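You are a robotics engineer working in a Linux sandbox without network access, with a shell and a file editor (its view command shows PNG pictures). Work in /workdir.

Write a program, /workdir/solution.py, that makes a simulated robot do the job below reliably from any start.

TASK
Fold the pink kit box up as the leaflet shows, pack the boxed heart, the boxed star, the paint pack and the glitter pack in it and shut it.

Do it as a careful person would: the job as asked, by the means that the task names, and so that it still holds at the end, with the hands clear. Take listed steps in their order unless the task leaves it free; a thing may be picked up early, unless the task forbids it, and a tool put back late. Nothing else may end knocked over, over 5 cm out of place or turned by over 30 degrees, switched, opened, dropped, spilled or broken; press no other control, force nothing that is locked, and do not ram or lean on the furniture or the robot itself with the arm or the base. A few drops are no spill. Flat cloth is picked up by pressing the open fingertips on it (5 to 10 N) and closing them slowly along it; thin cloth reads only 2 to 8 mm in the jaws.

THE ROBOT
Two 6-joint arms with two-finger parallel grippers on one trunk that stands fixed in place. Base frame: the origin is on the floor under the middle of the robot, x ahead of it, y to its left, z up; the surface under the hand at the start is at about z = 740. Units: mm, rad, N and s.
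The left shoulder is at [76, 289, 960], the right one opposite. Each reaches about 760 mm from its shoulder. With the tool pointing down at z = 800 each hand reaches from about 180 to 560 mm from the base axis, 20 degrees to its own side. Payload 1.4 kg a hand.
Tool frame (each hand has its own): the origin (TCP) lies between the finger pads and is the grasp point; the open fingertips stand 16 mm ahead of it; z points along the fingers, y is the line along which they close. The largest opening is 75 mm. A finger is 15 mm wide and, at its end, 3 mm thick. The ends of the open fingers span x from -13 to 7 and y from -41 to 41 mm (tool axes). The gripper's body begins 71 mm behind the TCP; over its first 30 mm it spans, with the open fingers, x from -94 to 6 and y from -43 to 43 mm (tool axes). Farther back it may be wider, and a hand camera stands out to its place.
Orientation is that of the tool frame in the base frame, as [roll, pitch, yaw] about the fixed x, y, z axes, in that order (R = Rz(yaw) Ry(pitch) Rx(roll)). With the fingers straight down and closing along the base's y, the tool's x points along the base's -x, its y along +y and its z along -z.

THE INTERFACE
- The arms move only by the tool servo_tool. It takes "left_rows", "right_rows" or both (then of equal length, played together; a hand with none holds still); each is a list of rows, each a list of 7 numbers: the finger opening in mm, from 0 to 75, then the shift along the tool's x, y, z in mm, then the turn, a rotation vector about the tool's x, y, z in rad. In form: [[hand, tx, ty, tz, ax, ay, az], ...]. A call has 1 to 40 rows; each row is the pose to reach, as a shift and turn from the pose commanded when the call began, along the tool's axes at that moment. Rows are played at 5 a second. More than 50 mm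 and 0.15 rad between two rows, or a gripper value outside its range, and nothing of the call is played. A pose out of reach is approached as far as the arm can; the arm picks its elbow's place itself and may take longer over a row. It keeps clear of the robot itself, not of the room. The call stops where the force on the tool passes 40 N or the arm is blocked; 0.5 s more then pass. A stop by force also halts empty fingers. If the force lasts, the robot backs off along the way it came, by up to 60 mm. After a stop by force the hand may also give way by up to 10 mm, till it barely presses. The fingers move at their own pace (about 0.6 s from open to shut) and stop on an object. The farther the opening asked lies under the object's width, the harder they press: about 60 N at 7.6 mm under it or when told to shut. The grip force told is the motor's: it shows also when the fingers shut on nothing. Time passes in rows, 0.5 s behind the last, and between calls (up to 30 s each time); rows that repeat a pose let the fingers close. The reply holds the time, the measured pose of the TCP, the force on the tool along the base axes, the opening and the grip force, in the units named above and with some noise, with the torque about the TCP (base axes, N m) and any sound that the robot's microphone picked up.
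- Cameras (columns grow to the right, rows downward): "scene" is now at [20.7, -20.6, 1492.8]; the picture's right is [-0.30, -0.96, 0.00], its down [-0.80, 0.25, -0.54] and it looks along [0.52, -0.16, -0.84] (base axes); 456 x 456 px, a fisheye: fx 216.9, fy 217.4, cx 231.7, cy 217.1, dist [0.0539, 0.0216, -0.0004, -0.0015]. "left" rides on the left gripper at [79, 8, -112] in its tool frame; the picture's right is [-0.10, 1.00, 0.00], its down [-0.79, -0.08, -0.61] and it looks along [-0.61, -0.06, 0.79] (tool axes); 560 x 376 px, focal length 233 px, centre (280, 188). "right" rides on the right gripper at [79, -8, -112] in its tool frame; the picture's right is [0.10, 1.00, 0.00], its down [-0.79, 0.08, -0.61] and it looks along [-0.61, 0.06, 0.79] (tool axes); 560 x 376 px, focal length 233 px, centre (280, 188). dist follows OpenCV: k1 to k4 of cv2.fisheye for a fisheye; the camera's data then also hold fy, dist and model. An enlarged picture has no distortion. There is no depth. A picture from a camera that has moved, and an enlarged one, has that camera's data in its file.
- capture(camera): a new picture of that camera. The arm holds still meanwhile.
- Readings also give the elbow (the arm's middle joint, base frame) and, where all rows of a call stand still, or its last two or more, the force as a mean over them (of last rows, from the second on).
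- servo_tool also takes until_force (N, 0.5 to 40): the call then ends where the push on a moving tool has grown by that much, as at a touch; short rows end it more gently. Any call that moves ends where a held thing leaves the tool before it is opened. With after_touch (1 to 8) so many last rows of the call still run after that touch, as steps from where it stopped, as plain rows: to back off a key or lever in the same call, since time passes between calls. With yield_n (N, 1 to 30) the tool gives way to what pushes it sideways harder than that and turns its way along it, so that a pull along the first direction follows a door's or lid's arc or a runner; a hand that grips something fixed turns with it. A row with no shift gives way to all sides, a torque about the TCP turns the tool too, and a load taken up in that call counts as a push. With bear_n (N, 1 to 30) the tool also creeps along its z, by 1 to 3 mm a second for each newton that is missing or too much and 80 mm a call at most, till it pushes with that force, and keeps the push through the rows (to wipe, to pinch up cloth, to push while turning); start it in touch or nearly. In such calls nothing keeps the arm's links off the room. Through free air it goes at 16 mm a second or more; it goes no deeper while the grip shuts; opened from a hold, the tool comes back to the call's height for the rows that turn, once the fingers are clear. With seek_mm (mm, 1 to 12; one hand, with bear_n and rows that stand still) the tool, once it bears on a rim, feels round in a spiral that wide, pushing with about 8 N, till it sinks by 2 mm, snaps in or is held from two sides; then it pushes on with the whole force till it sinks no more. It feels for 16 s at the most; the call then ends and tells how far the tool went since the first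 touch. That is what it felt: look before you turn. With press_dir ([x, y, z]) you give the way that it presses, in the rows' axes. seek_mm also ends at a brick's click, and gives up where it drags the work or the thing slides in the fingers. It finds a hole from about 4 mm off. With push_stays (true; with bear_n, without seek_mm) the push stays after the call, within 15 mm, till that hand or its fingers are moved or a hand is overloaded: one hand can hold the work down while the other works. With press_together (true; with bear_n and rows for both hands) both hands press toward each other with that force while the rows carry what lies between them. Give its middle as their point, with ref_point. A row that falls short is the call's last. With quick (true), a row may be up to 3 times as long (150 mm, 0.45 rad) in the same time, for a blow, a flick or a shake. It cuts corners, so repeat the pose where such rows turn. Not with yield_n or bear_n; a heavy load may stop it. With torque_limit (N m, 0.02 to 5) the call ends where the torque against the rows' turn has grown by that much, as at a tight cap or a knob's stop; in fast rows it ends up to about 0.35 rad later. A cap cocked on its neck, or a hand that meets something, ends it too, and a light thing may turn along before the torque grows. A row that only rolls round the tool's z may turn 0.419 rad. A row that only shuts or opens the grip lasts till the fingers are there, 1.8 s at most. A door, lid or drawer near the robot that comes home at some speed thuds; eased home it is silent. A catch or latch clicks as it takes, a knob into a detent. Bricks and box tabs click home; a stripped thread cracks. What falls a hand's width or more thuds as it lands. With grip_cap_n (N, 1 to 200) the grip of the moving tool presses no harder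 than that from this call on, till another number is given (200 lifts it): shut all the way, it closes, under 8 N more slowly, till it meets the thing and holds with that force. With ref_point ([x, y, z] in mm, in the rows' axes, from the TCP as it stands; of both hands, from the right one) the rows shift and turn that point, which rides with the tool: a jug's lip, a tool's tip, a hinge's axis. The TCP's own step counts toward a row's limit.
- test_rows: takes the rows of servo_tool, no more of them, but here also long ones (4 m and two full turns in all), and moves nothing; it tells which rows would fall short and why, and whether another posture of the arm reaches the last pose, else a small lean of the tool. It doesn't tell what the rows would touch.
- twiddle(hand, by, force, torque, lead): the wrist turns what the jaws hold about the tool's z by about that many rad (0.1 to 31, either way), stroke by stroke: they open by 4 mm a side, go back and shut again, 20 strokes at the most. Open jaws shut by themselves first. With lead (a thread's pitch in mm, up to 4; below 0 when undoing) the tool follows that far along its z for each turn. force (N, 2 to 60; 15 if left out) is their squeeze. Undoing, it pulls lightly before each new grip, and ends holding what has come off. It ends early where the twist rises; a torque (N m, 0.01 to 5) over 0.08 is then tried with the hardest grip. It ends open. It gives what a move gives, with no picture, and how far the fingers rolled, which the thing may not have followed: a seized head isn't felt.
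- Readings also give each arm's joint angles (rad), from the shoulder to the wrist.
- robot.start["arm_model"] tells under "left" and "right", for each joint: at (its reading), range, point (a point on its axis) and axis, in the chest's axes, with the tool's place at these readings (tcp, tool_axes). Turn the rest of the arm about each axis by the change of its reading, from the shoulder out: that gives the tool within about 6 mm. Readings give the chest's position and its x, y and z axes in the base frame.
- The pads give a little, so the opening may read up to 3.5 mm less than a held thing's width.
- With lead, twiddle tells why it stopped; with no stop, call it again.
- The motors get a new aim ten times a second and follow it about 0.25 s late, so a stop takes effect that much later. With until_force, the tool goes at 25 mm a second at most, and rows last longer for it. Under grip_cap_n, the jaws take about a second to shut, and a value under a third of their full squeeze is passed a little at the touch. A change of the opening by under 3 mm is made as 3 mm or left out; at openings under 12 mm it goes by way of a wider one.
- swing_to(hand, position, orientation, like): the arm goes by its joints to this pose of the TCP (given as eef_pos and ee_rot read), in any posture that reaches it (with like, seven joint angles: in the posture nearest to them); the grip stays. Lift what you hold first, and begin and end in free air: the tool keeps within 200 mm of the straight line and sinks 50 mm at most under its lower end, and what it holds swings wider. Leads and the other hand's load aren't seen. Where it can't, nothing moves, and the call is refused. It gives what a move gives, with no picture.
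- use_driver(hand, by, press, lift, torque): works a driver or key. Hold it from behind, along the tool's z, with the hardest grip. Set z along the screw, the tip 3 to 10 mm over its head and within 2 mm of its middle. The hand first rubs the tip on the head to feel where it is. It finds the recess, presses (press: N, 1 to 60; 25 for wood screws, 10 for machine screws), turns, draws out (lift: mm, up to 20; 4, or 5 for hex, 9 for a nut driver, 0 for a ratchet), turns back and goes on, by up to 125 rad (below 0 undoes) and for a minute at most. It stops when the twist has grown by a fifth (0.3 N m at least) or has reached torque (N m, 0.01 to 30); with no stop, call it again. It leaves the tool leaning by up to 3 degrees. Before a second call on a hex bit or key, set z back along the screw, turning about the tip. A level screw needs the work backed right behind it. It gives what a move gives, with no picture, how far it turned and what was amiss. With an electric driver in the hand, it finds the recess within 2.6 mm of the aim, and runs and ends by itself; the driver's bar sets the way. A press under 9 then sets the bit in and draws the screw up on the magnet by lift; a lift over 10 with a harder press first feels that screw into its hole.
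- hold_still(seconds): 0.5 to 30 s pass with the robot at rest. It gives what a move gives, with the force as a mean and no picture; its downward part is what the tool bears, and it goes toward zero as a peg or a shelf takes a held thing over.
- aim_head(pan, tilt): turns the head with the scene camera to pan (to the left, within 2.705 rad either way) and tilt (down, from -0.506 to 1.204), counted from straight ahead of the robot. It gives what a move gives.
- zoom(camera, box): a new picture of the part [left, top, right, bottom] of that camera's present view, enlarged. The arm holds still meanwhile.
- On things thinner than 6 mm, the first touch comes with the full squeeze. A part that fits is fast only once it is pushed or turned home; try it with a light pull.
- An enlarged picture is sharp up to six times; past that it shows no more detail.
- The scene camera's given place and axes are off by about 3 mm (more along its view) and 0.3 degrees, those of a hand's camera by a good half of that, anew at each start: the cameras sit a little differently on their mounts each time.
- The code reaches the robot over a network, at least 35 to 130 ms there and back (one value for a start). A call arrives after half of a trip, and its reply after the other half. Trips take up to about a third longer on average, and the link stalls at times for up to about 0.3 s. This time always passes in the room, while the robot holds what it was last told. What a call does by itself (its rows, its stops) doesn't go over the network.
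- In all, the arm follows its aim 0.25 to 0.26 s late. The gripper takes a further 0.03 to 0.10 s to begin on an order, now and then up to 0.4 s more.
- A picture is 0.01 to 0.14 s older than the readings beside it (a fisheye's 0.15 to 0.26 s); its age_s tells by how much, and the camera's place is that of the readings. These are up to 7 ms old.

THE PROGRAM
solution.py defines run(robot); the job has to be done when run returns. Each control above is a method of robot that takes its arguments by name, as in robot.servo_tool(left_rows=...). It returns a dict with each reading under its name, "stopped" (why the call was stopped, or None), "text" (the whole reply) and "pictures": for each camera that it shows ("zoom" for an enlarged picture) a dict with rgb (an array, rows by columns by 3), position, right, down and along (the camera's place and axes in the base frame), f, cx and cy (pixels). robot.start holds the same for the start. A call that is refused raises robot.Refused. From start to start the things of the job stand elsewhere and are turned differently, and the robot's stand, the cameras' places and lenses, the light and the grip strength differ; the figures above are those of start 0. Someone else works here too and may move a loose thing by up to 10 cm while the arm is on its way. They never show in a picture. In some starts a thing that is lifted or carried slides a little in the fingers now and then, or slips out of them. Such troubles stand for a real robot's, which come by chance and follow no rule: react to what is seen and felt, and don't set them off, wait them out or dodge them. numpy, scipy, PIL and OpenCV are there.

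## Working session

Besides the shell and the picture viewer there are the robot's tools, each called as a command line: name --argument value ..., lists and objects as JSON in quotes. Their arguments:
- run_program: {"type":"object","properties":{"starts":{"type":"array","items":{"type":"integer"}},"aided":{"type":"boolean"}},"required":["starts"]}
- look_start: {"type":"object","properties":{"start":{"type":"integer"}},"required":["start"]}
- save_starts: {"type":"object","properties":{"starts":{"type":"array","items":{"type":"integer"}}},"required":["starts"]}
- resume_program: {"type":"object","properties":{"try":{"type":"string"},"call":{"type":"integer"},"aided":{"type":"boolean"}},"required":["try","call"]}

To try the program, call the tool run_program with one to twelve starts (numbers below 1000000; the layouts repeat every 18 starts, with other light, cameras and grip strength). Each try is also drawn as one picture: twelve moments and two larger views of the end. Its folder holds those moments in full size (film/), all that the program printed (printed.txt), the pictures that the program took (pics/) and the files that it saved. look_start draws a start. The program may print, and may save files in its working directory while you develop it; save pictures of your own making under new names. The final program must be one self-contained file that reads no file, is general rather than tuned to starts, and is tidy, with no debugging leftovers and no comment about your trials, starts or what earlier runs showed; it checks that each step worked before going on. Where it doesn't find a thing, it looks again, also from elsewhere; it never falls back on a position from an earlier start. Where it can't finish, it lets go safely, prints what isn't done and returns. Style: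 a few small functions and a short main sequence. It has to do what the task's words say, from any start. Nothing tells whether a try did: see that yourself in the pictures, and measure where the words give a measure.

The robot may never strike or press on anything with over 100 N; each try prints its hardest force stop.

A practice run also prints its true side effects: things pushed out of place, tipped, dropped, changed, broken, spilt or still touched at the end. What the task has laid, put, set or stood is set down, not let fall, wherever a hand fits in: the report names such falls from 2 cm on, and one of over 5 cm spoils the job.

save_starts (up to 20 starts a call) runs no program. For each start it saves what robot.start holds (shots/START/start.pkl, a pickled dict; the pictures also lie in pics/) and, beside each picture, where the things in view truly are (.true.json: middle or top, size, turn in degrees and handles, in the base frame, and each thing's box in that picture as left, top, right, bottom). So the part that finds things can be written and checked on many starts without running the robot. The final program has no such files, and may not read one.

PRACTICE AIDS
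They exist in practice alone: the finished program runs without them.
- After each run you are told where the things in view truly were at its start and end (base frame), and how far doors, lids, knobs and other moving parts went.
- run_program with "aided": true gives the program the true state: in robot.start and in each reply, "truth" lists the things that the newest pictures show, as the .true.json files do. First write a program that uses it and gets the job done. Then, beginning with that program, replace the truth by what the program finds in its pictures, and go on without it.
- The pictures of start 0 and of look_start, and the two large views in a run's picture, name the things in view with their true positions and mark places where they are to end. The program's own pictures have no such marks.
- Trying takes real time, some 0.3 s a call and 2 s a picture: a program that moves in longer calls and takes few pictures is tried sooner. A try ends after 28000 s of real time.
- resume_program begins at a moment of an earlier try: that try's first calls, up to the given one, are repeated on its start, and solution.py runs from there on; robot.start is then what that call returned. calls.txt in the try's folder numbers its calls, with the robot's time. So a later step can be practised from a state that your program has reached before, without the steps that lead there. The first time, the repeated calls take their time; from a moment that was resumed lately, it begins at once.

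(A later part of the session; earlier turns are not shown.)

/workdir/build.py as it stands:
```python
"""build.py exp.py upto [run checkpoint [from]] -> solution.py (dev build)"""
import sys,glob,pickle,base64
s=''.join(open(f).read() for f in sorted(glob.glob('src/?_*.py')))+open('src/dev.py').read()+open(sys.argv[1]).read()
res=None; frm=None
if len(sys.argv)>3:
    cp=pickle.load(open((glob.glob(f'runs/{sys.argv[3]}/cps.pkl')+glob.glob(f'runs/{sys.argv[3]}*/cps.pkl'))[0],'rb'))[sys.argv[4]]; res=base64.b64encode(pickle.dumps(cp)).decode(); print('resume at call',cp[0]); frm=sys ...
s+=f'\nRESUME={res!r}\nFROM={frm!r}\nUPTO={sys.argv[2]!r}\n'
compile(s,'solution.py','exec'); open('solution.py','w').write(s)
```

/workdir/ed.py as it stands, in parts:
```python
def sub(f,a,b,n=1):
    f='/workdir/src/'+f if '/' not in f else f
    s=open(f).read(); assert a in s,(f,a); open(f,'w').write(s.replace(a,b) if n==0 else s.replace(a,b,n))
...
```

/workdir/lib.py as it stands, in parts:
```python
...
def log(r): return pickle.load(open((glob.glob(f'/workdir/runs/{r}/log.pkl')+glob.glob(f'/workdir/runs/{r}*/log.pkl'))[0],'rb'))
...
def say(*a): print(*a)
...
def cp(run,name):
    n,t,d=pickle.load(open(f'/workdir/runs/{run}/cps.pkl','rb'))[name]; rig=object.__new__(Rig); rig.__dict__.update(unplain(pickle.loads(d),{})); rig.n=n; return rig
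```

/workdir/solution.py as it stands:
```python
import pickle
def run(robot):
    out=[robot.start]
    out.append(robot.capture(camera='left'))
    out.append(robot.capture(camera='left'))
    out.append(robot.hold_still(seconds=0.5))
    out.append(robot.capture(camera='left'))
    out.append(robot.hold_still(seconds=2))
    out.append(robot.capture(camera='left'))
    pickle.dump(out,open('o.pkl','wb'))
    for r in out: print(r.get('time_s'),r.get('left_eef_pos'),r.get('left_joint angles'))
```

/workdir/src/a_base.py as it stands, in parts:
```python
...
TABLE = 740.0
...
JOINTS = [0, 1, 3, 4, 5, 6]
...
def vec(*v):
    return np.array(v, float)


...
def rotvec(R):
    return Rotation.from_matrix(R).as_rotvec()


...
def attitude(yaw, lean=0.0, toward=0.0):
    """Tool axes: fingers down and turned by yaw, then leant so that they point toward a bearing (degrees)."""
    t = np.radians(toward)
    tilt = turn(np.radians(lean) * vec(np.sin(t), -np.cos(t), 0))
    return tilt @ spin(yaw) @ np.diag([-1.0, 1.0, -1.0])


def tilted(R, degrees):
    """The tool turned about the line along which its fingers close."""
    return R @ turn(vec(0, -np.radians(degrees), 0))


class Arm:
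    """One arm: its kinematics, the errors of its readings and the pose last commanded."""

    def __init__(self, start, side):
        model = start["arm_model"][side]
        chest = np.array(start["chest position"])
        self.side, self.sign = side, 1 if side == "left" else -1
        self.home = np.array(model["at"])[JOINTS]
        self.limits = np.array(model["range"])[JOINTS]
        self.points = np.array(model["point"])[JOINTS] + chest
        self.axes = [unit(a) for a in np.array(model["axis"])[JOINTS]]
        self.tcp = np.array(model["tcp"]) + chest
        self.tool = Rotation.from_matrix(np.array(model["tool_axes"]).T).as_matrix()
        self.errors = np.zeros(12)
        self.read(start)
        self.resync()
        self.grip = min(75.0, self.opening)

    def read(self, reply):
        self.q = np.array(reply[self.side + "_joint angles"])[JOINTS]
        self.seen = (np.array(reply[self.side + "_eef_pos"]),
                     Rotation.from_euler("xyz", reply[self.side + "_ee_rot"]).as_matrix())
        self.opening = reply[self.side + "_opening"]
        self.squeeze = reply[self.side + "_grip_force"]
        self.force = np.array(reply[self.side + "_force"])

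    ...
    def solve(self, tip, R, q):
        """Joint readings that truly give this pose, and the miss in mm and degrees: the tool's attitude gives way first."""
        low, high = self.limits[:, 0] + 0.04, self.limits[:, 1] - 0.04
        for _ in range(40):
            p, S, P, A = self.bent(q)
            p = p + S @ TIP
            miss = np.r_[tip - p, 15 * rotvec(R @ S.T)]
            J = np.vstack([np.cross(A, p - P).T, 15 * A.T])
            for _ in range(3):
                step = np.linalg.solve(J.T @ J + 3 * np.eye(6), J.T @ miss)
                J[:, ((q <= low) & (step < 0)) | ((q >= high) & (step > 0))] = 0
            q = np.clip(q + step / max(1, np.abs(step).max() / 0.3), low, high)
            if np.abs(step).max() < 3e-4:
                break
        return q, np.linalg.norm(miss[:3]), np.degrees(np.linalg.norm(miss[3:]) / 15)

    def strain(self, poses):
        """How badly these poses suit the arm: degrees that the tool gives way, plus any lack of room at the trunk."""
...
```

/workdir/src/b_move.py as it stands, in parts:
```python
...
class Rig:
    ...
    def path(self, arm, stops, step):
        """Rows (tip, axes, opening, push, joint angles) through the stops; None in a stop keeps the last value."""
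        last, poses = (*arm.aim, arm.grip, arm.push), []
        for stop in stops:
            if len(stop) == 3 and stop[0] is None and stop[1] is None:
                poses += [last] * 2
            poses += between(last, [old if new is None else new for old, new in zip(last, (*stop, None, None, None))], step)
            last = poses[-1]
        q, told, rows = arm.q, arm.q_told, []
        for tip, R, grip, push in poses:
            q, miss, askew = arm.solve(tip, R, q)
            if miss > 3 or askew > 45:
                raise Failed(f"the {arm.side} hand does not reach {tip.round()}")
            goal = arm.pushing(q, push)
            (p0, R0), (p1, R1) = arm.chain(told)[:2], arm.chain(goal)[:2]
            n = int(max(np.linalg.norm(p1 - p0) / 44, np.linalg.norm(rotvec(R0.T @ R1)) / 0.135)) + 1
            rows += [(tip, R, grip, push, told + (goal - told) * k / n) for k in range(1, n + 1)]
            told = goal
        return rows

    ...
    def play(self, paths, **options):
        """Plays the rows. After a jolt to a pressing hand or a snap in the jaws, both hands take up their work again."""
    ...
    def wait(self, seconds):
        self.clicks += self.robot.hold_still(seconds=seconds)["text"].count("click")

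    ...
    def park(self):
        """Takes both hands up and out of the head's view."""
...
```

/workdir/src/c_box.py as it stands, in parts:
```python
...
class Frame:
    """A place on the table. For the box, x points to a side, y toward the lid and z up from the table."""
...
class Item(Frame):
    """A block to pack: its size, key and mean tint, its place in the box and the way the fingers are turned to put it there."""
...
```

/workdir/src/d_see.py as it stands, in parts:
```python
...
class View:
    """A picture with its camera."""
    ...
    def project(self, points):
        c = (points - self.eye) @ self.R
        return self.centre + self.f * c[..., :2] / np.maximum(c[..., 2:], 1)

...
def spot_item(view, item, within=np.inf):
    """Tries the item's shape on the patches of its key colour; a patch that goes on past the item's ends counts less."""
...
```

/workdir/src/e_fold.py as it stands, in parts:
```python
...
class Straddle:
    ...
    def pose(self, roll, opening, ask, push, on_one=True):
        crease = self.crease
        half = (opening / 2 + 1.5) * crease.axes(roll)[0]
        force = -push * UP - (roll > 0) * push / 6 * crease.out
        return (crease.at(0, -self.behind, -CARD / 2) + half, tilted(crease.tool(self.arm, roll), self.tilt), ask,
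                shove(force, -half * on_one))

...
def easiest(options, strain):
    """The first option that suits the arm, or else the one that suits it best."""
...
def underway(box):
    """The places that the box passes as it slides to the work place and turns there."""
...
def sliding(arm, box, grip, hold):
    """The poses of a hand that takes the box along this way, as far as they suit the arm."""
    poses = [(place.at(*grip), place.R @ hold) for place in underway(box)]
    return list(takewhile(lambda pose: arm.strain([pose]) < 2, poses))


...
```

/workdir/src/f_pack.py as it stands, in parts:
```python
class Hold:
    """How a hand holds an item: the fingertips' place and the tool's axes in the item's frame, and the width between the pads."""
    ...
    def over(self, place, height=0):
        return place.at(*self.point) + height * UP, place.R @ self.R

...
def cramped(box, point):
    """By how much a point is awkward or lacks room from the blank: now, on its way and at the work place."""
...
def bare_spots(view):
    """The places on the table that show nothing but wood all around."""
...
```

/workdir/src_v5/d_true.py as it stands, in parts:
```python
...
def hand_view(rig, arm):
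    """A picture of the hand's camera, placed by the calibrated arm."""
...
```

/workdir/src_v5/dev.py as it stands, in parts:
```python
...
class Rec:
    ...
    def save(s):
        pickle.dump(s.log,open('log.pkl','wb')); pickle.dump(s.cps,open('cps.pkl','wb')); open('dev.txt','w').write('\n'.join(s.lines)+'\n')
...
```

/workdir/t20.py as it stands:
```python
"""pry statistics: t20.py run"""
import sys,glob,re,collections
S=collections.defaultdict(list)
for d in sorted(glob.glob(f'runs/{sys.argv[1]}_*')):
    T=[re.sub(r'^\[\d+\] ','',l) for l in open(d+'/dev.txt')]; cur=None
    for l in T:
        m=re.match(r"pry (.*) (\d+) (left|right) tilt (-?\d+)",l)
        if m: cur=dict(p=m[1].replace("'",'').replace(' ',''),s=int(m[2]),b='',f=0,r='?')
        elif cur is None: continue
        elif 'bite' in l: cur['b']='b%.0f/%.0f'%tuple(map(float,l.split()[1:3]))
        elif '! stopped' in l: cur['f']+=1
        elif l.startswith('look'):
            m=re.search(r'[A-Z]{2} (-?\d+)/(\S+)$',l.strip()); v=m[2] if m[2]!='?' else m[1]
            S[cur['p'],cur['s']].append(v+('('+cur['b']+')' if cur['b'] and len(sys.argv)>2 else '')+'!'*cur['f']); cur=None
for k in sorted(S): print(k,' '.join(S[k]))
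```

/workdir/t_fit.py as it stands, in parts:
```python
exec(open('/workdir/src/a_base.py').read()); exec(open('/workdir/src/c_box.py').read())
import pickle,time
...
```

View /workdir/v/s.png

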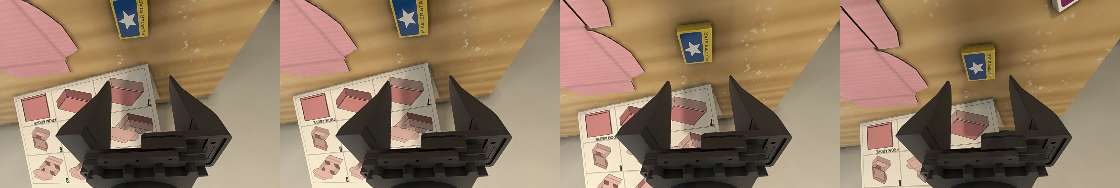

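```bash
cd /workdir; python3 - <<'E'
from lib import *
r=cp('048_start35','ready'); print(np.round(r.left.limits,2).tolist())
E
cat > e2.py <<'E'
def experiment(rig):
    arm=rig.left; lim=arm.limits[2,0]
    for low,hs,step in ((0,(110,55),35),(0.25,(110,55),35),(0.45,(110,55),35),(0.65,(110,55),35),(0.45,(110,55),15),(0,(110,55),15)):
        arm.limits[2,0]=lim; rig.park(); rig.wait(3); arm.limits[2,0]=max(lim,low)
        item=Item(*KIT[3]); item.pose.update(x=603,y=285,yaw=173); hold=Hold(arm,item,0,15)
        if hold.strain(item)>Hold(arm,item,180,15).strain(item): hold=Hold(arm,item,180,15)
        P=Frame(**item.pose)
        rows=rig.path(arm,[(*hold.over(P,hs[0]),75,FREE),hold.over(P,hs[1])],step)
        rig.play({arm:rows}); out=[]
        for w in (0,1,2):
            if w: arm.read(rig.robot.hold_still(seconds=w))
            item.pose.update(P.pose); ok=spot_item(hand_view(rig,arm),item,200); out.append((item.origin-P.origin)[:2] if ok else None)
        say(low,step,len(rows),'min elbow %.2f'%min(r[4][2] for r in rows),'max dq',np.round(np.abs(np.diff([r[4] for r in rows],axis=0)).max(0)*100).astype(int),*out)
E
python3 build.py e2.py x 048_start35 ready
```

```text
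[[-2.58, 3.02], [-1.54, 2.06], [0.03, 3.05], [-1.54, 1.54], [0.03, 3.11], [-2.06, 2.06]]
resume at call 39
```

resume_program --try "048_start35" --call 39 --aided true

```text
start 35: the program ran to its end; ended at 158 s after 47 calls; force stops 0; side effects: none; picture: runs/050_start35/film.png
truly, at the start (base frame, mm): pink kit box middle [426.0, 76.0, 741.0], turned -97.0 degrees; boxed heart middle [515.0, 393.0, 748.0], turned -154.0 degrees; pink kit box inside top [428.0, 76.0, 743.0], turned -97.0 degrees; boxed star middle [603.0, 285.0, 748.0], turned 173.0 degrees; paint pack middle [332.0, -235.0, 748.0], turned 28.0 degrees; glitter pack middle [459.0, -212.0, 748.0], turned 72.0 degrees; pink kit box right front ear middle [327.0, -23.0, 741.0], turned to -0.0 degrees (shut 90.0, open 0.0); pink kit box left front ear middle [352.0, 194.0, 741.0], turned to -0.0 degrees (shut 90.0, open 0.0); pink kit box right side middle [414.0, -33.0, 741.0], turned to 0.0 degrees (shut 90.0, open 0.0); pink kit box left side middle [439.0, 184.0, 741.0], turned to 0.0 degrees (shut 90.0, open 0.0); pink kit box right back ear middle [497.0, -42.0, 741.0], turned to 0.0 degrees (shut 90.0, open 0.0); pink kit box front wall middle [342.0, 85.0, 741.0], turned to -0.0 degrees (shut 90.0, open 0.0); pink kit box wall top middle [317.0, 88.0, 741.0], turned to -0.0 degrees (shut 90.0, open 0.0); pink kit box left back ear middle [522.0, 175.0, 741.0], turned to 0.0 degrees (shut 90.0, open 0.0); pink kit box inner wall middle [291.0, 91.0, 741.0], turned to 0.0 degrees (shut 90.0, open 0.0); pink kit box back wall middle [510.0, 66.0, 741.0], turned to -0.0 degrees (shut 90.0, open 0.0)
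truly, at the end (base frame, mm): pink kit box middle [426.0, 76.0, 741.0], turned -97.0 degrees; boxed heart middle [515.0, 393.0, 748.0], turned -154.0 degrees; pink kit box inside top [428.0, 76.0, 743.0], turned -97.0 degrees; boxed star middle [603.0, 285.0, 748.0], turned 173.0 degrees; paint pack middle [332.0, -235.0, 748.0], turned 28.0 degrees; glitter pack middle [459.0, -212.0, 748.0], turned 72.0 degrees; pink kit box left lid wing middle [602.0, 155.0, 741.0], turned to 0.0 degrees (shut 90.0, open 0.0); pink kit box left back ear middle [522.0, 175.0, 741.0], turned to 0.0 degrees (shut 90.0, open 0.0); pink kit box left side middle [439.0, 184.0, 741.0], turned to 0.0 degrees (shut 90.0, open 0.0); pink kit box lid middle [588.0, 57.0, 741.0], turned to -0.0 degrees (shut 90.0, open 0.0); pink kit box back wall middle [510.0, 66.0, 741.0], turned to -0.0 degrees (shut 90.0, open 0.0); pink kit box lid flap middle [662.0, 49.0, 741.0], turned to 0.0 degrees (shut 90.0, open 0.0); pink kit box left front ear middle [352.0, 194.0, 741.0], turned to -0.0 degrees (shut 90.0, open 0.0); leaflet middle [819.0, 90.0, 873.0], turned -86.0 degrees; pink kit box right lid wing middle [580.0, -41.0, 741.0], turned to 0.0 degrees (shut 90.0, open 0.0); pink kit box front wall middle [342.0, 85.0, 741.0], turned to -0.0 degrees (shut 90.0, open 0.0)
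truly, parts that move: pink kit box right front ear turns from 90 (shut) to 0 (open) degrees: -0 at the start, -0 to -0 on the way, -0 at the end; pink kit box left front ear turns from 90 (shut) to 0 (open) degrees: -0 at the start, -0 to -0 on the way, -0 at the end; pink kit box right side turns from 90 (shut) to 0 (open) degrees: 0 at the start, 0 to 0 on the way, 0 at the end; pink kit box left side turns from 90 (shut) to 0 (open) degrees: 0 at the start, 0 to 0 on the way, 0 at the end; pink kit box right back ear turns from 90 (shut) to 0 (open) degrees: 0 at the start, 0 to 0 on the way, 0 at the end; pink kit box front wall turns from 90 (shut) to 0 (open) degrees: -0 at the start, -0 to -0 on the way, -0 at the end; pink kit box wall top turns from 90 (shut) to 0 (open) degrees: -0 at the start, -0 to -0 on the way, -0 at the end; pink kit box left back ear turns from 90 (shut) to 0 (open) degrees: 0 at the start, 0 to 0 on the way, 0 at the end
```

```bash
cd /workdir; cat runs/050*/dev.txt
```

```text
[46] 0 35 13 min elbow 0.24 max dq [ 3 25 43 16  0  2] [-67.8   8.9] [-1.4 -0.9] [10.  -1.2]
[54] 0.25 35 13 min elbow 0.29 max dq [ 3 25 43 16  0  2] [-69.9   9.2] [ 1.  -1.2] [ 6.1 -1.7]
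[62] 0.45 35 13 min elbow 0.49 max dq [ 3 18 29 13  0  2] [-16.7   0.1] [ 2.6 -1.6] [ 3.3 -1.6]
[70] 0.65 35 13 min elbow 0.69 max dq [ 3 14 21 13  0  2] [ 1.  -1.2] [ 1.2 -1.6] [ 1.1 -1.5]
[78] 0.45 15 28 min elbow 0.49 max dq [ 2  9 15  6  0  1] [ 5.1 -2.2] [ 4.8 -1.8] [ 4.8 -1.8]
[86] 0 15 28 min elbow 0.24 max dq [ 2 18 34 14  0  1] [-23.4   1.5] [ 0.5 -0.9] [ 0.3 -0.7]
[86] DONE
[86] t=113
```

```bash
cd /workdir; cat > t22.py <<'E'
from lib import *
rig=cp('048_start30','sides'); box=rig.box; arm=rig.left
options = ((arm, side, sliding(arm, box, vec(side * 88, y, 26), tilted(attitude(yaw), tilt)),tilt,y,yaw)
               for tilt, y, arm, side, yaw in product((0, 15, -15), (0, 35, -35), rig.arms, (1, -1), (90, -90)))
arm,side,way,*o=easiest(options, lambda option: len(underway(box)) - len(option[2])); print(arm.side,side,o)
L=log('048_start30')
for n,k,r in L[-5:]: print(r['n'],n,r['left_eef_pos'],r['left_joint angles'])
arm.read(L[-1][2]); tip,R=way[-1]
for z in (96,110,120): print(arm.solve(vec(*tip[:2],TABLE+z),R,arm.q))
E
python3 t22.py; cat t16.py
```

```text
left -1 [0, 0, 90]
from lib import *
import sys
from PIL import Image,ImageDraw
runs=['045_start15','045_start16','045_start1','045_start11','043_start10','043_start13']
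W=Image.new('RGB',(1560,3*330))
for i,run in enumerate(runs):
    L=log(run); p=[r['pictures']['zoom'] for n,k,r in L[1:] if n=='zoom'][0]; view=View(p)
    f=[r['fit'] for n,k,r in L[1:] if 'fit' in r]; T={t['name']:t for n,k,r in L[:12] for t in r.get('truth') or []}
    b=T['pink kit box']; box=Box(*b['centre'][:2],b['yaw'])
    im=Image.fromarray(p['rgb']); s=780/im.width; im=im.resize((780,int(im.height*s))); d=ImageDraw.Draw(im)
    for spot in bare_spots(view):
        u=view.project(spot)*s; c=cramped(box,spot); d.ellipse([*(u-2),*(u+2)],fill='lime' if c==0 else 'yellow' if c<20 else 'red')
    W.paste(im.crop((0,200,780,530)),(i%2*780,i//2*330))
W.save('v/s.png')Traceback (most recent call last):
  File "/workdir/t22.py", line 7, in <module>
    for n,k,r in L[-5:]: print(r['n'],n,r['left_eef_pos'],r['left_joint angles'])
                                        ~^^^^^^^^^^^^^^^^
KeyError: 'left_eef_pos'
```

```bash
cd /workdir; sed -i 's/^for n,k,r in L\[-5:\]: print/for n,k,r in L[-4:]: print/' t22.py; python3 t22.py
cat > t16.py <<'E'
from lib import *
import sys
from PIL import Image,ImageDraw
runs=sys.argv[1:]
W=Image.new('RGB',(1560,-(-len(runs)//2)*330))
for i,run in enumerate(runs):
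    L=log(run); p=[r['pictures']['zoom'] for n,k,r in L[1:] if n=='zoom'][0]; view=View(p)
    f=[r['fit'] for n,k,r in L[1:] if 'fit' in r]; T={t['name']:t for n,k,r in L[:12] for t in r.get('truth') or []}
    b=T['pink kit box']; box=Box(*b['centre'][:2],b['yaw'])
    im=Image.fromarray(p['rgb']); s=780/im.width; im=im.resize((780,int(im.height*s))); d=ImageDraw.Draw(im)
    for spot in bare_spots(view):
        u=view.project(spot)*s; c=cramped(box,spot); d.ellipse([*(u-2),*(u+2)],fill='lime' if c==0 else 'yellow' if c<20 else 'red')
    W.paste(im.crop((0,200,780,530)),(i%2*780,i//2*330))
W.save('v/s.png')
E
python3 t16.py 048_start15 048_start30 048_start31 048_start35
```

```text
left -1 [0, 0, 90]
176 servo_tool [481.5, 158.8, 855.0] [0.295, 0.976, 0.0, 0.887, 1.292, 1.562, 0.25]
177 servo_tool [481.0, 156.8, 780.6] [0.298, 1.054, 0.0, 1.038, 1.066, 1.559, 0.253]
178 servo_tool [468.4, 6.3, 781.8] [0.688, 1.356, 0.0, 0.431, 1.354, 1.562, -0.874]
179 servo_tool [470.7, 6.2, 840.8] [0.686, 1.283, 0.0, 0.339, 1.475, 1.562, -0.885]
(array([ 0.7,  1.3,  0.3,  1.5,  1.6, -0.9]), np.float64(0.09131417749761656), np.float64(4.378479038915378))
(array([ 0.7,  1.2,  0.4,  1.5,  1.6, -0.9]), np.float64(29.414565345757534), np.float64(11.822978386550544))
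(array([ 0.7,  1.2,  0.4,  1.5,  1.6, -0.9]), np.float64(32.519613406780856), np.float64(13.224285481765628))
```

View /workdir/v/s.png

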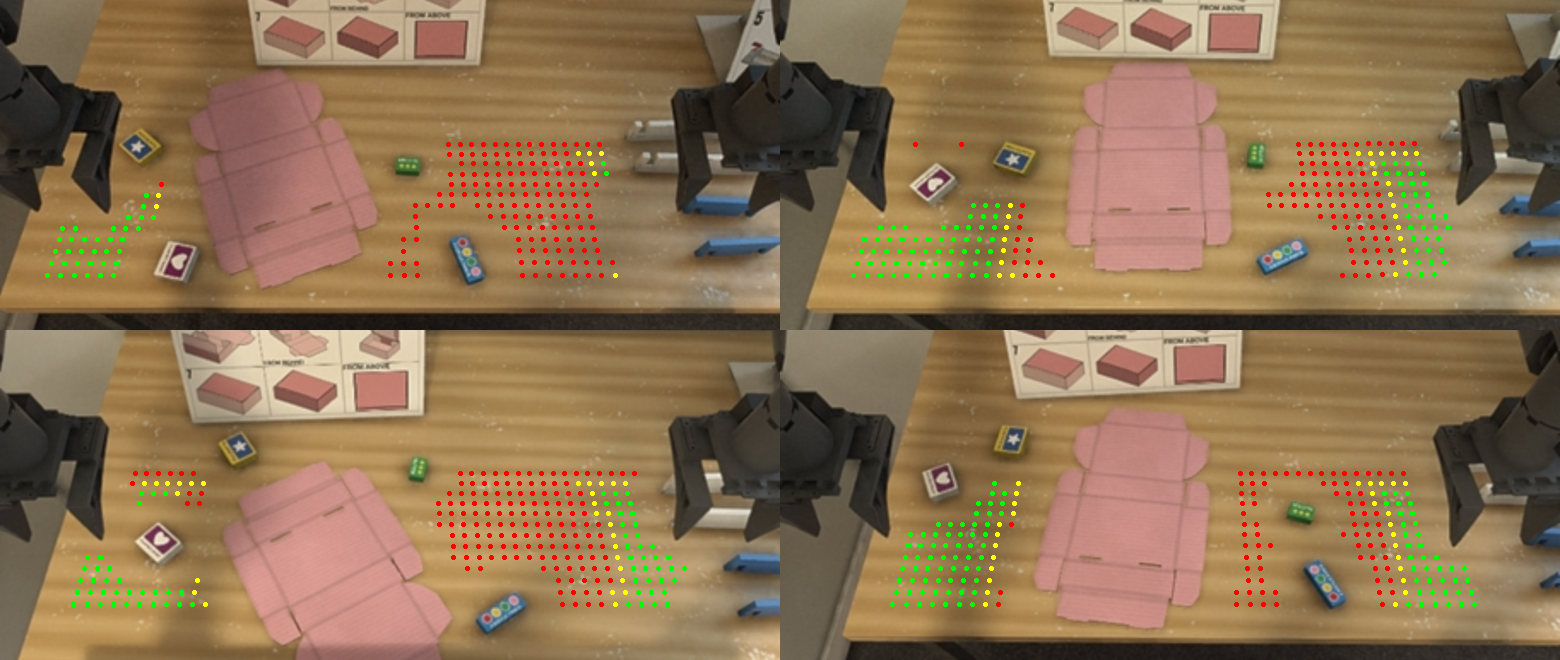

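```bash
cd /workdir; sed -n '/cp ftip/,/cp front/p' runs/048_start32/dev.txt | cut -c1-150 | sed 's/LS=[0-9]* RS=[0-9]* //; s/LB[=~][0-9]* RB[=~][0-9]* //' ; echo; sed -n '/cp ftip/,/cp front/p' runs/048_start1/dev.txt | cut -c1-150 | sed 's/LS=[0-9]* RS=[0-9]* //; s/LB[=~][0-9]* RB[=~][0-9]* //' | head -18
```

```text
[218] == cp ftip t=838
[222]    press r aim [ 4.  20.1  2.6] is [-5.1 16.9 11.1] F [ 0.1 -0.2 21.1] o 0.0
[225]    up l aim [ -0.  -56.4  78.2] is [  2.3 -56.1  75.4] F [ 5.1 -4.4  0.6] o 0.0
[226] up: box [386   3 741] 178 t0 | LF=91 RF=91 FW=91 WT=7 IW=6
[227]    a190 l aim [  0.  -51.6  38. ] is [ -2.7 -50.9  40.1] F [ 2.  -0.5  8.7] o 34.8
[228] : box [386   3 741] 178 t0 | LF=91 RF=90 FW=78 WT=93 IW=14
[229]    a245 l aim [ -0.  -51.4  14.2] is [ -1.2 -52.8  21.3] F [ 1.5 -2.1  6.3] o 19.2
[230] : box [386   3 741] 178 t0 | LF=90 RF=90 FW=89 WT=96 IW=62
[232]    pinch l aim [  0. -56.  14.] is [ -4.9 -52.5  23.8] F [-0.7  0.7 24.4] o 18.9
[233] : box [386   3 741] 178 t0 | LF=90 RF=90 FW=89 WT=95 IW=64
[234]    squeezed l aim [ -0. -57.  14.] is [ -0.7 -54.   20.9] F [ 0.3 -1.5  2.6] o 15.5
[235] : box [386   3 741] 178 t0 | LF=90 RF=90 FW=89 WT=81 IW=84
[236]    pushed l aim [  0. -58.  12.] is [ -0.6 -53.1  20.6] F [-0.9 -0.4 33.8] o 15.9
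[237] : box [386   3 741] 178 t0 | LF=90 RF=90 FW=89 WT=81 IW=84
[241] look [382.8   1.2 177.5] q0.96 err [-3.2 -1.8 -0.5] FW 50/? IW 21/54
[242] look [382.8   1.2 177.5] q0.96 err [-3.2 -1.8 -0.5] FW 50/? IW 22/54
[246]    press r aim [ 1.3 20.5  2.6] is [-2.8 18.5  9.9] F [ 0.2  0.8 23. ] o 0.0
[248]    up l aim [  0.  -46.6  58.6] is [ -0.3 -54.9  52.5] F [-0.9 -2.5 -1.3] o 55.9
[249] up: box [386   3 741] 178 t0 | LF=91 RF=86 FW=72 WT=52 IW=51
[250]    a190 l aim [  0.  -46.6  38. ] is [  1.6 -55.9  21.6] F [-0.5  0.6  1.1] o 34.8
[251] : box [386   3 741] 178 t0 | LF=89 RF=89 FW=86 WT=70 IW=77
[252]    a245 l aim [ -0.  -51.4  14.2] is [  3.4 -53.3   7.4] F [-3.9  2.5  0.4] o 21.5
[253] : box [386   3 741] 178 t0 | LF=90 RF=90 FW=88 WT=77 IW=88
[255]    pinch l aim [  0. -56.  14.] is [ -0.6 -56.4   6.2] F [ 0.9  0.6 17.5] o 11.5
[256] : box [386   3 741] 178 t0 | LF=90 RF=90 FW=90 WT=69 IW=108
[257]    squeezed l aim [ -0. -57.  14.] is [  3.4 -58.7   3.8] F [-1.3  1.2 -2. ] o 8.5
[258] : box [386   3 741] 178 t0 | LF=90 RF=90 FW=90 WT=70 IW=110
[259]    pushed l aim [  0. -58.  12.] is [  1.1 -57.7   5.7] F [ 0.2  1.3 28. ] o 8.5
[260] : box [386   3 741] 178 t0 | LF=90 RF=90 FW=90 WT=71 IW=110
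[264] look [383.8   1.2 177.5] q0.95 err [-3.2 -1.8 -0.5] FW 50/? IW 26/62
[265] look [383.8   2.  177.1] q0.96 err [-3.2 -1.  -0.9] FW 51/? IW 36/62
[269]    press r aim [ 2.7 20.4  2.6] is [-5.2 15.9 11.7] F [ 0.6  0.  21.7] o 0.0
[271]    up l aim [ -0.  -46.6  58.6] is [ -0.1 -55.   51. ] F [ 0.1 -3.2 -0.2] o 56.6
[272] up: box [387   3 741] 178 t0 | LF=88 RF=86 FW=70 WT=50 IW=59
[273]    a190 l aim [  0.  -46.6  38. ] is [  0.3 -52.6  33.5] F [ 2.4 -0.8  4.7] o 34.8
[274] : box [387   3 741] 178 t0 | LF=89 RF=89 FW=78 WT=53 IW=74
[275]    a245 l aim [  0.  -51.4  14.2] is [  3.  -53.3   5.8] F [ 3.6 -2.5  1.1] o 18.5
[276] : box [387   3 741] 178 t0 | LF=90 RF=90 FW=88 WT=72 IW=93
[278]    pinch l aim [  0. -56.  14.] is [ -1.8 -55.8   6.4] F [-2.4  0.8 18.8] o 12.9
[279] : box [387   4 741] 178 t0 | LF=91 RF=91 FW=90 WT=69 IW=106
[280]    squeezed l aim [ -0. -57.  14.] is [  2.5 -59.5   3.6] F [ 1.6 -0.4 -4.8] o 8.5
[281] : box [387   4 741] 178 t0 | LF=90 RF=90 FW=90 WT=70 IW=110
[282]    pushed l aim [  0. -58.  12.] is [  0.2 -57.6   5.9] F [-1.   2.  26.8] o 8.9
[283] : box [387   4 741] 178 t0 | LF=90 RF=90 FW=90 WT=71 IW=109
[287] look [383.8   2.  177.1] q0.95 err [-3.2 -2.  -0.9] FW 50/? IW 46/63
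[288] look [384.5   2.  177.1] q0.95 err [-2.5 -2.  -0.9] FW 50/? IW 45/63
[292]    press r aim [ 2.1 16.7  2.6] is [-5.  16.8 11.3] F [-0.4  1.2 22.3] o 0.0
[294]    up l aim [ -0.  -46.6  58.6] is [  0.2 -55.6  51.4] F [-0.4 -2.4 -0.9] o 56.6
[295] up: box [387   4 741] 178 t0 | LF=88 RF=86 FW=70 WT=50 IW=60
[296]    a190 l aim [  0.  -46.6  38. ] is [  1.1 -53.3  28.6] F [0.5 0.3 4.3] o 34.8
[297] : box [387   4 741] 178 t0 | LF=89 RF=89 FW=82 WT=55 IW=79
[298]    a245 l aim [  0.  -51.4  14.2] is [  5.  -53.6   5.6] F [-1.9  2.1 -0.3] o 21.5
[299] : box [387   4 741] 178 t0 | LF=90 RF=90 FW=88 WT=73 IW=91
[301]    pinch l aim [  0. -56.  14.] is [ -0.6 -57.3   6.3] F [ 0.9  0.9 15.8] o 10.7
[302] : box [387   4 741] 177 t0 | LF=91 RF=91 FW=91 WT=68 IW=109
[303]    squeezed l aim [ -0. -57.  14.] is [  3.9 -60.3   3.2] F [ 3.9 -1.9 -4.7] o 8.5
[304] : box [387   4 741] 177 t0 | LF=90 RF=90 FW=90 WT=72 IW=109
[305]    pushed l aim [  0. -58.  12.] is [  0.9 -58.5   5.9] F [-0.6  0.6 27.2] o 8.9
[306] : box [387   4 741] 177 t0 | LF=90 RF=90 FW=90 WT=73 IW=107
[310] look [381.5   3.5 177.9] q0.95 err [-6.5 -1.5  0.9] FW 90/? IW 26/?
[314]   ! heard: click, click
[314]    press l aim [ -0.2 -58.   49. ] is [ -0.9 -56.9  50.1] F [ 1.1 -0.8 27.5] o 0.0
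[318] look [382.    4.2 177.9] q0.94 err [-6.  -0.8  0.9] FW 90/? IW 16/?
[318] == cp front t=1184

[285] == cp ftip t=1048
[289]    press r aim [ 1.3 19.7  2.6] is [-2.6 16.  10.6] F [-0.4  2.2 21.4] o 0.0
[292]    up l aim [ -0.  -56.4  78.2] is [  0.5 -53.7  76.8] F [ 0.2 -2.2  0.7] o 0.0
[293] up: box [376  -2 741] 175 t0 | LF=91 RF=91 FW=91 WT=7 IW=6
[294]    a190 l aim [  0.  -51.6  38. ] is [ -2.  -49.3  41. ] F [ 0.2 -0.5  9.4] o 34.4
[295] : box [376  -2 741] 175 t0 | LF=93 RF=92 FW=79 WT=93 IW=13
[296]    a245 l aim [  0.  -51.4  14.2] is [ -1.1 -49.5  26.3] F [ 4.1 -2.9  8. ] o 20.7
[297] : box [376  -2 741] 175 t0 | LF=90 RF=90 FW=89 WT=98 IW=55
[299]    pinch l aim [ -0. -56.  14.] is [ -3.3 -50.7  27. ] F [-1.   0.3 25.4] o 18.1
[300] : box [376  -2 741] 175 t0 | LF=90 RF=90 FW=89 WT=97 IW=61
[301]    squeezed l aim [  0. -57.  14.] is [ -1.  -51.6  25.6] F [-1.6  0.   4. ] o 15.5
[302] : box [376  -2 741] 175 t0 | LF=90 RF=90 FW=89 WT=85 IW=78
[303]    pushed l aim [ -0. -58.  12.] is [ -1.2 -50.3  24.1] F [-0.7 -1.2 34.1] o 15.9
[304] : box [376  -2 741] 175 t0 | LF=90 RF=90 FW=88 WT=86 IW=78
[308] look [377.   -2.2 174.5] q0.95 err [1.  0.8 0.5] FW 50/50 IW 18/47
[309] look [377.   -2.2 174.5] q0.95 err [1.  0.8 0.5] FW 50/50 IW 18/47
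[313]    press r aim [ 2.7 19.5  2.6] is [-5.1 17.9 10.9] F [ 0.1  1.2 23.6] o 0.0
[315]    up l aim [ -0.  -46.6  58.6] is [ -0.2 -53.7  52.8] F [-0.7 -3.  -0.1] o 56.2
```

```bash
cd /workdir; cat > t23.py <<'E'
"""front roll table: t23.py run"""
import sys,glob,re
for d in sorted(glob.glob(f'runs/{sys.argv[1]}_*')):
    T=open(d+'/dev.txt').read()
    if 'cp ftip' not in T: continue
    T=T.split('cp ftip')[1].split('cp front')[0].split('\n'); out=[]
    for l in T:
        m=re.search(r'\]\s+(\w+) l aim .* is \[ *(\S+) +(\S+) +(\S+) *\] F.* o (\S+)',l)
        if m and m[1]!='press': out.append(('\n    ' if m[1]=='up' else '')+'%s y%.0f z%.0f o%.0f'%(m[1][:4],float(m[3]),float(m[4]),float(m[5])) if m[1] not in('up','a190') else '\n    ' if m[1]=='up' else '*')
        m=re.search(r'FW=(\d+) WT=(\d+) IW=(\d+)',l)
        if m and out and out[-1] not in('\n    ','*'): out.append('(%s %s %s)'%m.groups())
        if 'click' in l: out.append('CLICK')
        if '!!' in l: out.append('FAIL')
    print(d[5:],*out)
E
python3 t23.py 048
```

```text
048_start1 
     * a245 y-50 z26 o21 (89 98 55) pinc y-51 z27 o18 (89 97 61) sque y-52 z26 o16 (89 85 78) push y-50 z24 o16 (88 86 78) 
     * a245 y-50 z10 o21 (88 86 78) pinc y-51 z12 o18 (89 79 88) CLICK sque y-58 z6 o8 (90 81 99)
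048_start20 
     * a245 y-49 z15 o21 (89 93 67) pinc y-51 z18 o16 (89 78 90) sque y-56 z12 o8 (90 78 103) CLICK push y-54 z7 o9 (90 83 97)
048_start22 
     * a245 y-34 z58 o20 (94 65 13) * a245 y-45 z53 o22 (92 80 9) * a245 y-52 z50 o24 (84 95 8) FAIL 
     * a245 y-47 z46 o26 (89 89 20) * a245 y-50 z37 o21 (88 98 41) * a245 y-48 z18 o21 (89 97 61) pinc y-48 z23 o21 (89 96 62) sque y-51 z17 o17 (89 82 84) push y-51 z19 o17 (89 81 85) CLICK
048_start23 
     * a245 y-49 z15 o22 (89 90 70) pinc y-50 z17 o20 (89 88 74) sque y-56 z14 o8 (90 73 107) CLICK push y-56 z12 o9 (90 81 100)
048_start25 
     * a245 y-51 z17 o22 (89 97 61) pinc y-50 z22 o21 (89 96 63) sque y-57 z16 o8 (90 73 107) CLICK push y-57 z9 o9 (90 84 97)
048_start28 
     * a245 y-46 z46 o25 (91 84 15) * a245 y-50 z45 o26 (85 93 16) * a245 y-51 z22 o20 (89 97 61) pinc y-52 z22 o19 (89 96 63) sque y-53 z21 o16 (90 81 84) push y-52 z17 o16 (89 82 84) CLICK
048_start31 
     * a245 y-50 z14 o22 (89 96 63) pinc y-49 z19 o22 (89 94 66) sque y-56 z14 o8 (90 74 106) CLICK push y-57 z8 o9 (90 83 98)
048_start32 
     * a245 y-53 z21 o19 (89 96 62) pinc y-52 z24 o19 (89 95 64) sque y-54 z21 o16 (89 81 84) push y-53 z21 o16 (89 81 84) 
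     * a245 y-53 z7 o22 (88 77 88) pinc y-56 z6 o12 (90 69 108) sque y-59 z4 o8 (90 70 110) push y-58 z6 o8 (90 71 110) 
     * a245 y-53 z6 o18 (88 72 93) pinc y-56 z6 o13 (90 69 106) sque y-60 z4 o8 (90 70 110) push y-58 z6 o9 (90 71 109) 
     * a245 y-54 z6 o22 (88 73 91) pinc y-57 z6 o11 (91 68 109) sque y-60 z3 o8 (90 72 109) push y-58 z6 o9 (90 73 107) CLICK
048_start35 
     * a245 y-49 z11 o22 (89 90 72) pinc y-49 z15 o20 (88 86 78) sque y-56 z9 o9 (90 79 101) CLICK push y-56 z9 o9 (90 81 99)
```

```bash
cd /workdir; cp -r src src_v6
python3 - <<'E'
from ed import *
sub('a_base.py','''        self.limits = np.array(model["range"])[JOINTS]
''','''        self.limits = np.array(model["range"])[JOINTS]
        self.limits[2, 0] += 0.2  # a straight elbow follows badly
''')
sub('a_base.py','J.T @ J + 3 * np.eye(6)','J.T @ J + (3 + 20 * np.linalg.norm(miss)) * np.eye(6)')
sub('b_move.py','''            n = int(max(np.linalg.norm(p1 - p0) / 44, np.linalg.norm(rotvec(R0.T @ R1)) / 0.135)) + 1
''','''            n = 1 + int(max(np.linalg.norm(p1 - p0) / 44, np.linalg.norm(rotvec(R0.T @ R1)) / 0.135,
                            abs(goal[2] - told[2]) / 0.14))
''')
E
cat > t24.py <<'E'
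from lib import *
import time
rig=cp('048_start30','sides'); arm=rig.left
exec(open('src_v6/a_base.py').read().replace('class Arm','class OldArm'))
old=object.__new__(OldArm); old.__dict__.update(arm.__dict__); old.limits=arm.limits.copy(); arm.limits[2,0]+=0.2
rng=np.random.default_rng(0); res=[]; t=[0,0]
for _ in range(400):
    tip=vec(rng.uniform(280,600),rng.uniform(-100,450),TABLE+rng.uniform(0,120)); R=attitude(rng.uniform(-110,110),rng.uniform(0,30),rng.uniform(0,360)); o=[]
    for i,a in enumerate((old,arm)):
        t0=time.time(); q,m,k=a.solve(tip,R,vec(0,.8,1.4,.9,1.57,0)); t[i]+=time.time()-t0; o+=[m,k]
    res.append(o+[np.hypot(tip[0]-60,tip[1]-300)])
res=np.array(res); print(t); print('miss>3',(res[:,0]>3).sum(),(res[:,2]>3).sum()); print(res[(res[:,2]>3)][:12]); ok=(res[:,0]<3)&(res[:,2]<3); print(np.percentile(res[ok,3]-res[ok,1],[0,5,50,95,100])); e=res[:,1]<0.3; print(res[e,2].max(),res[e,3].max(),np.percentile(res[e,3],[50,90]))
E
python3 t24.py
```

```text
[7.121412992477417, 7.959980249404907]
miss>3 58 0
[]
[-0.6 -0.   0.   0.   0.5]
0.014223479532000136 0.015385542286266977 [0. 0.]
```

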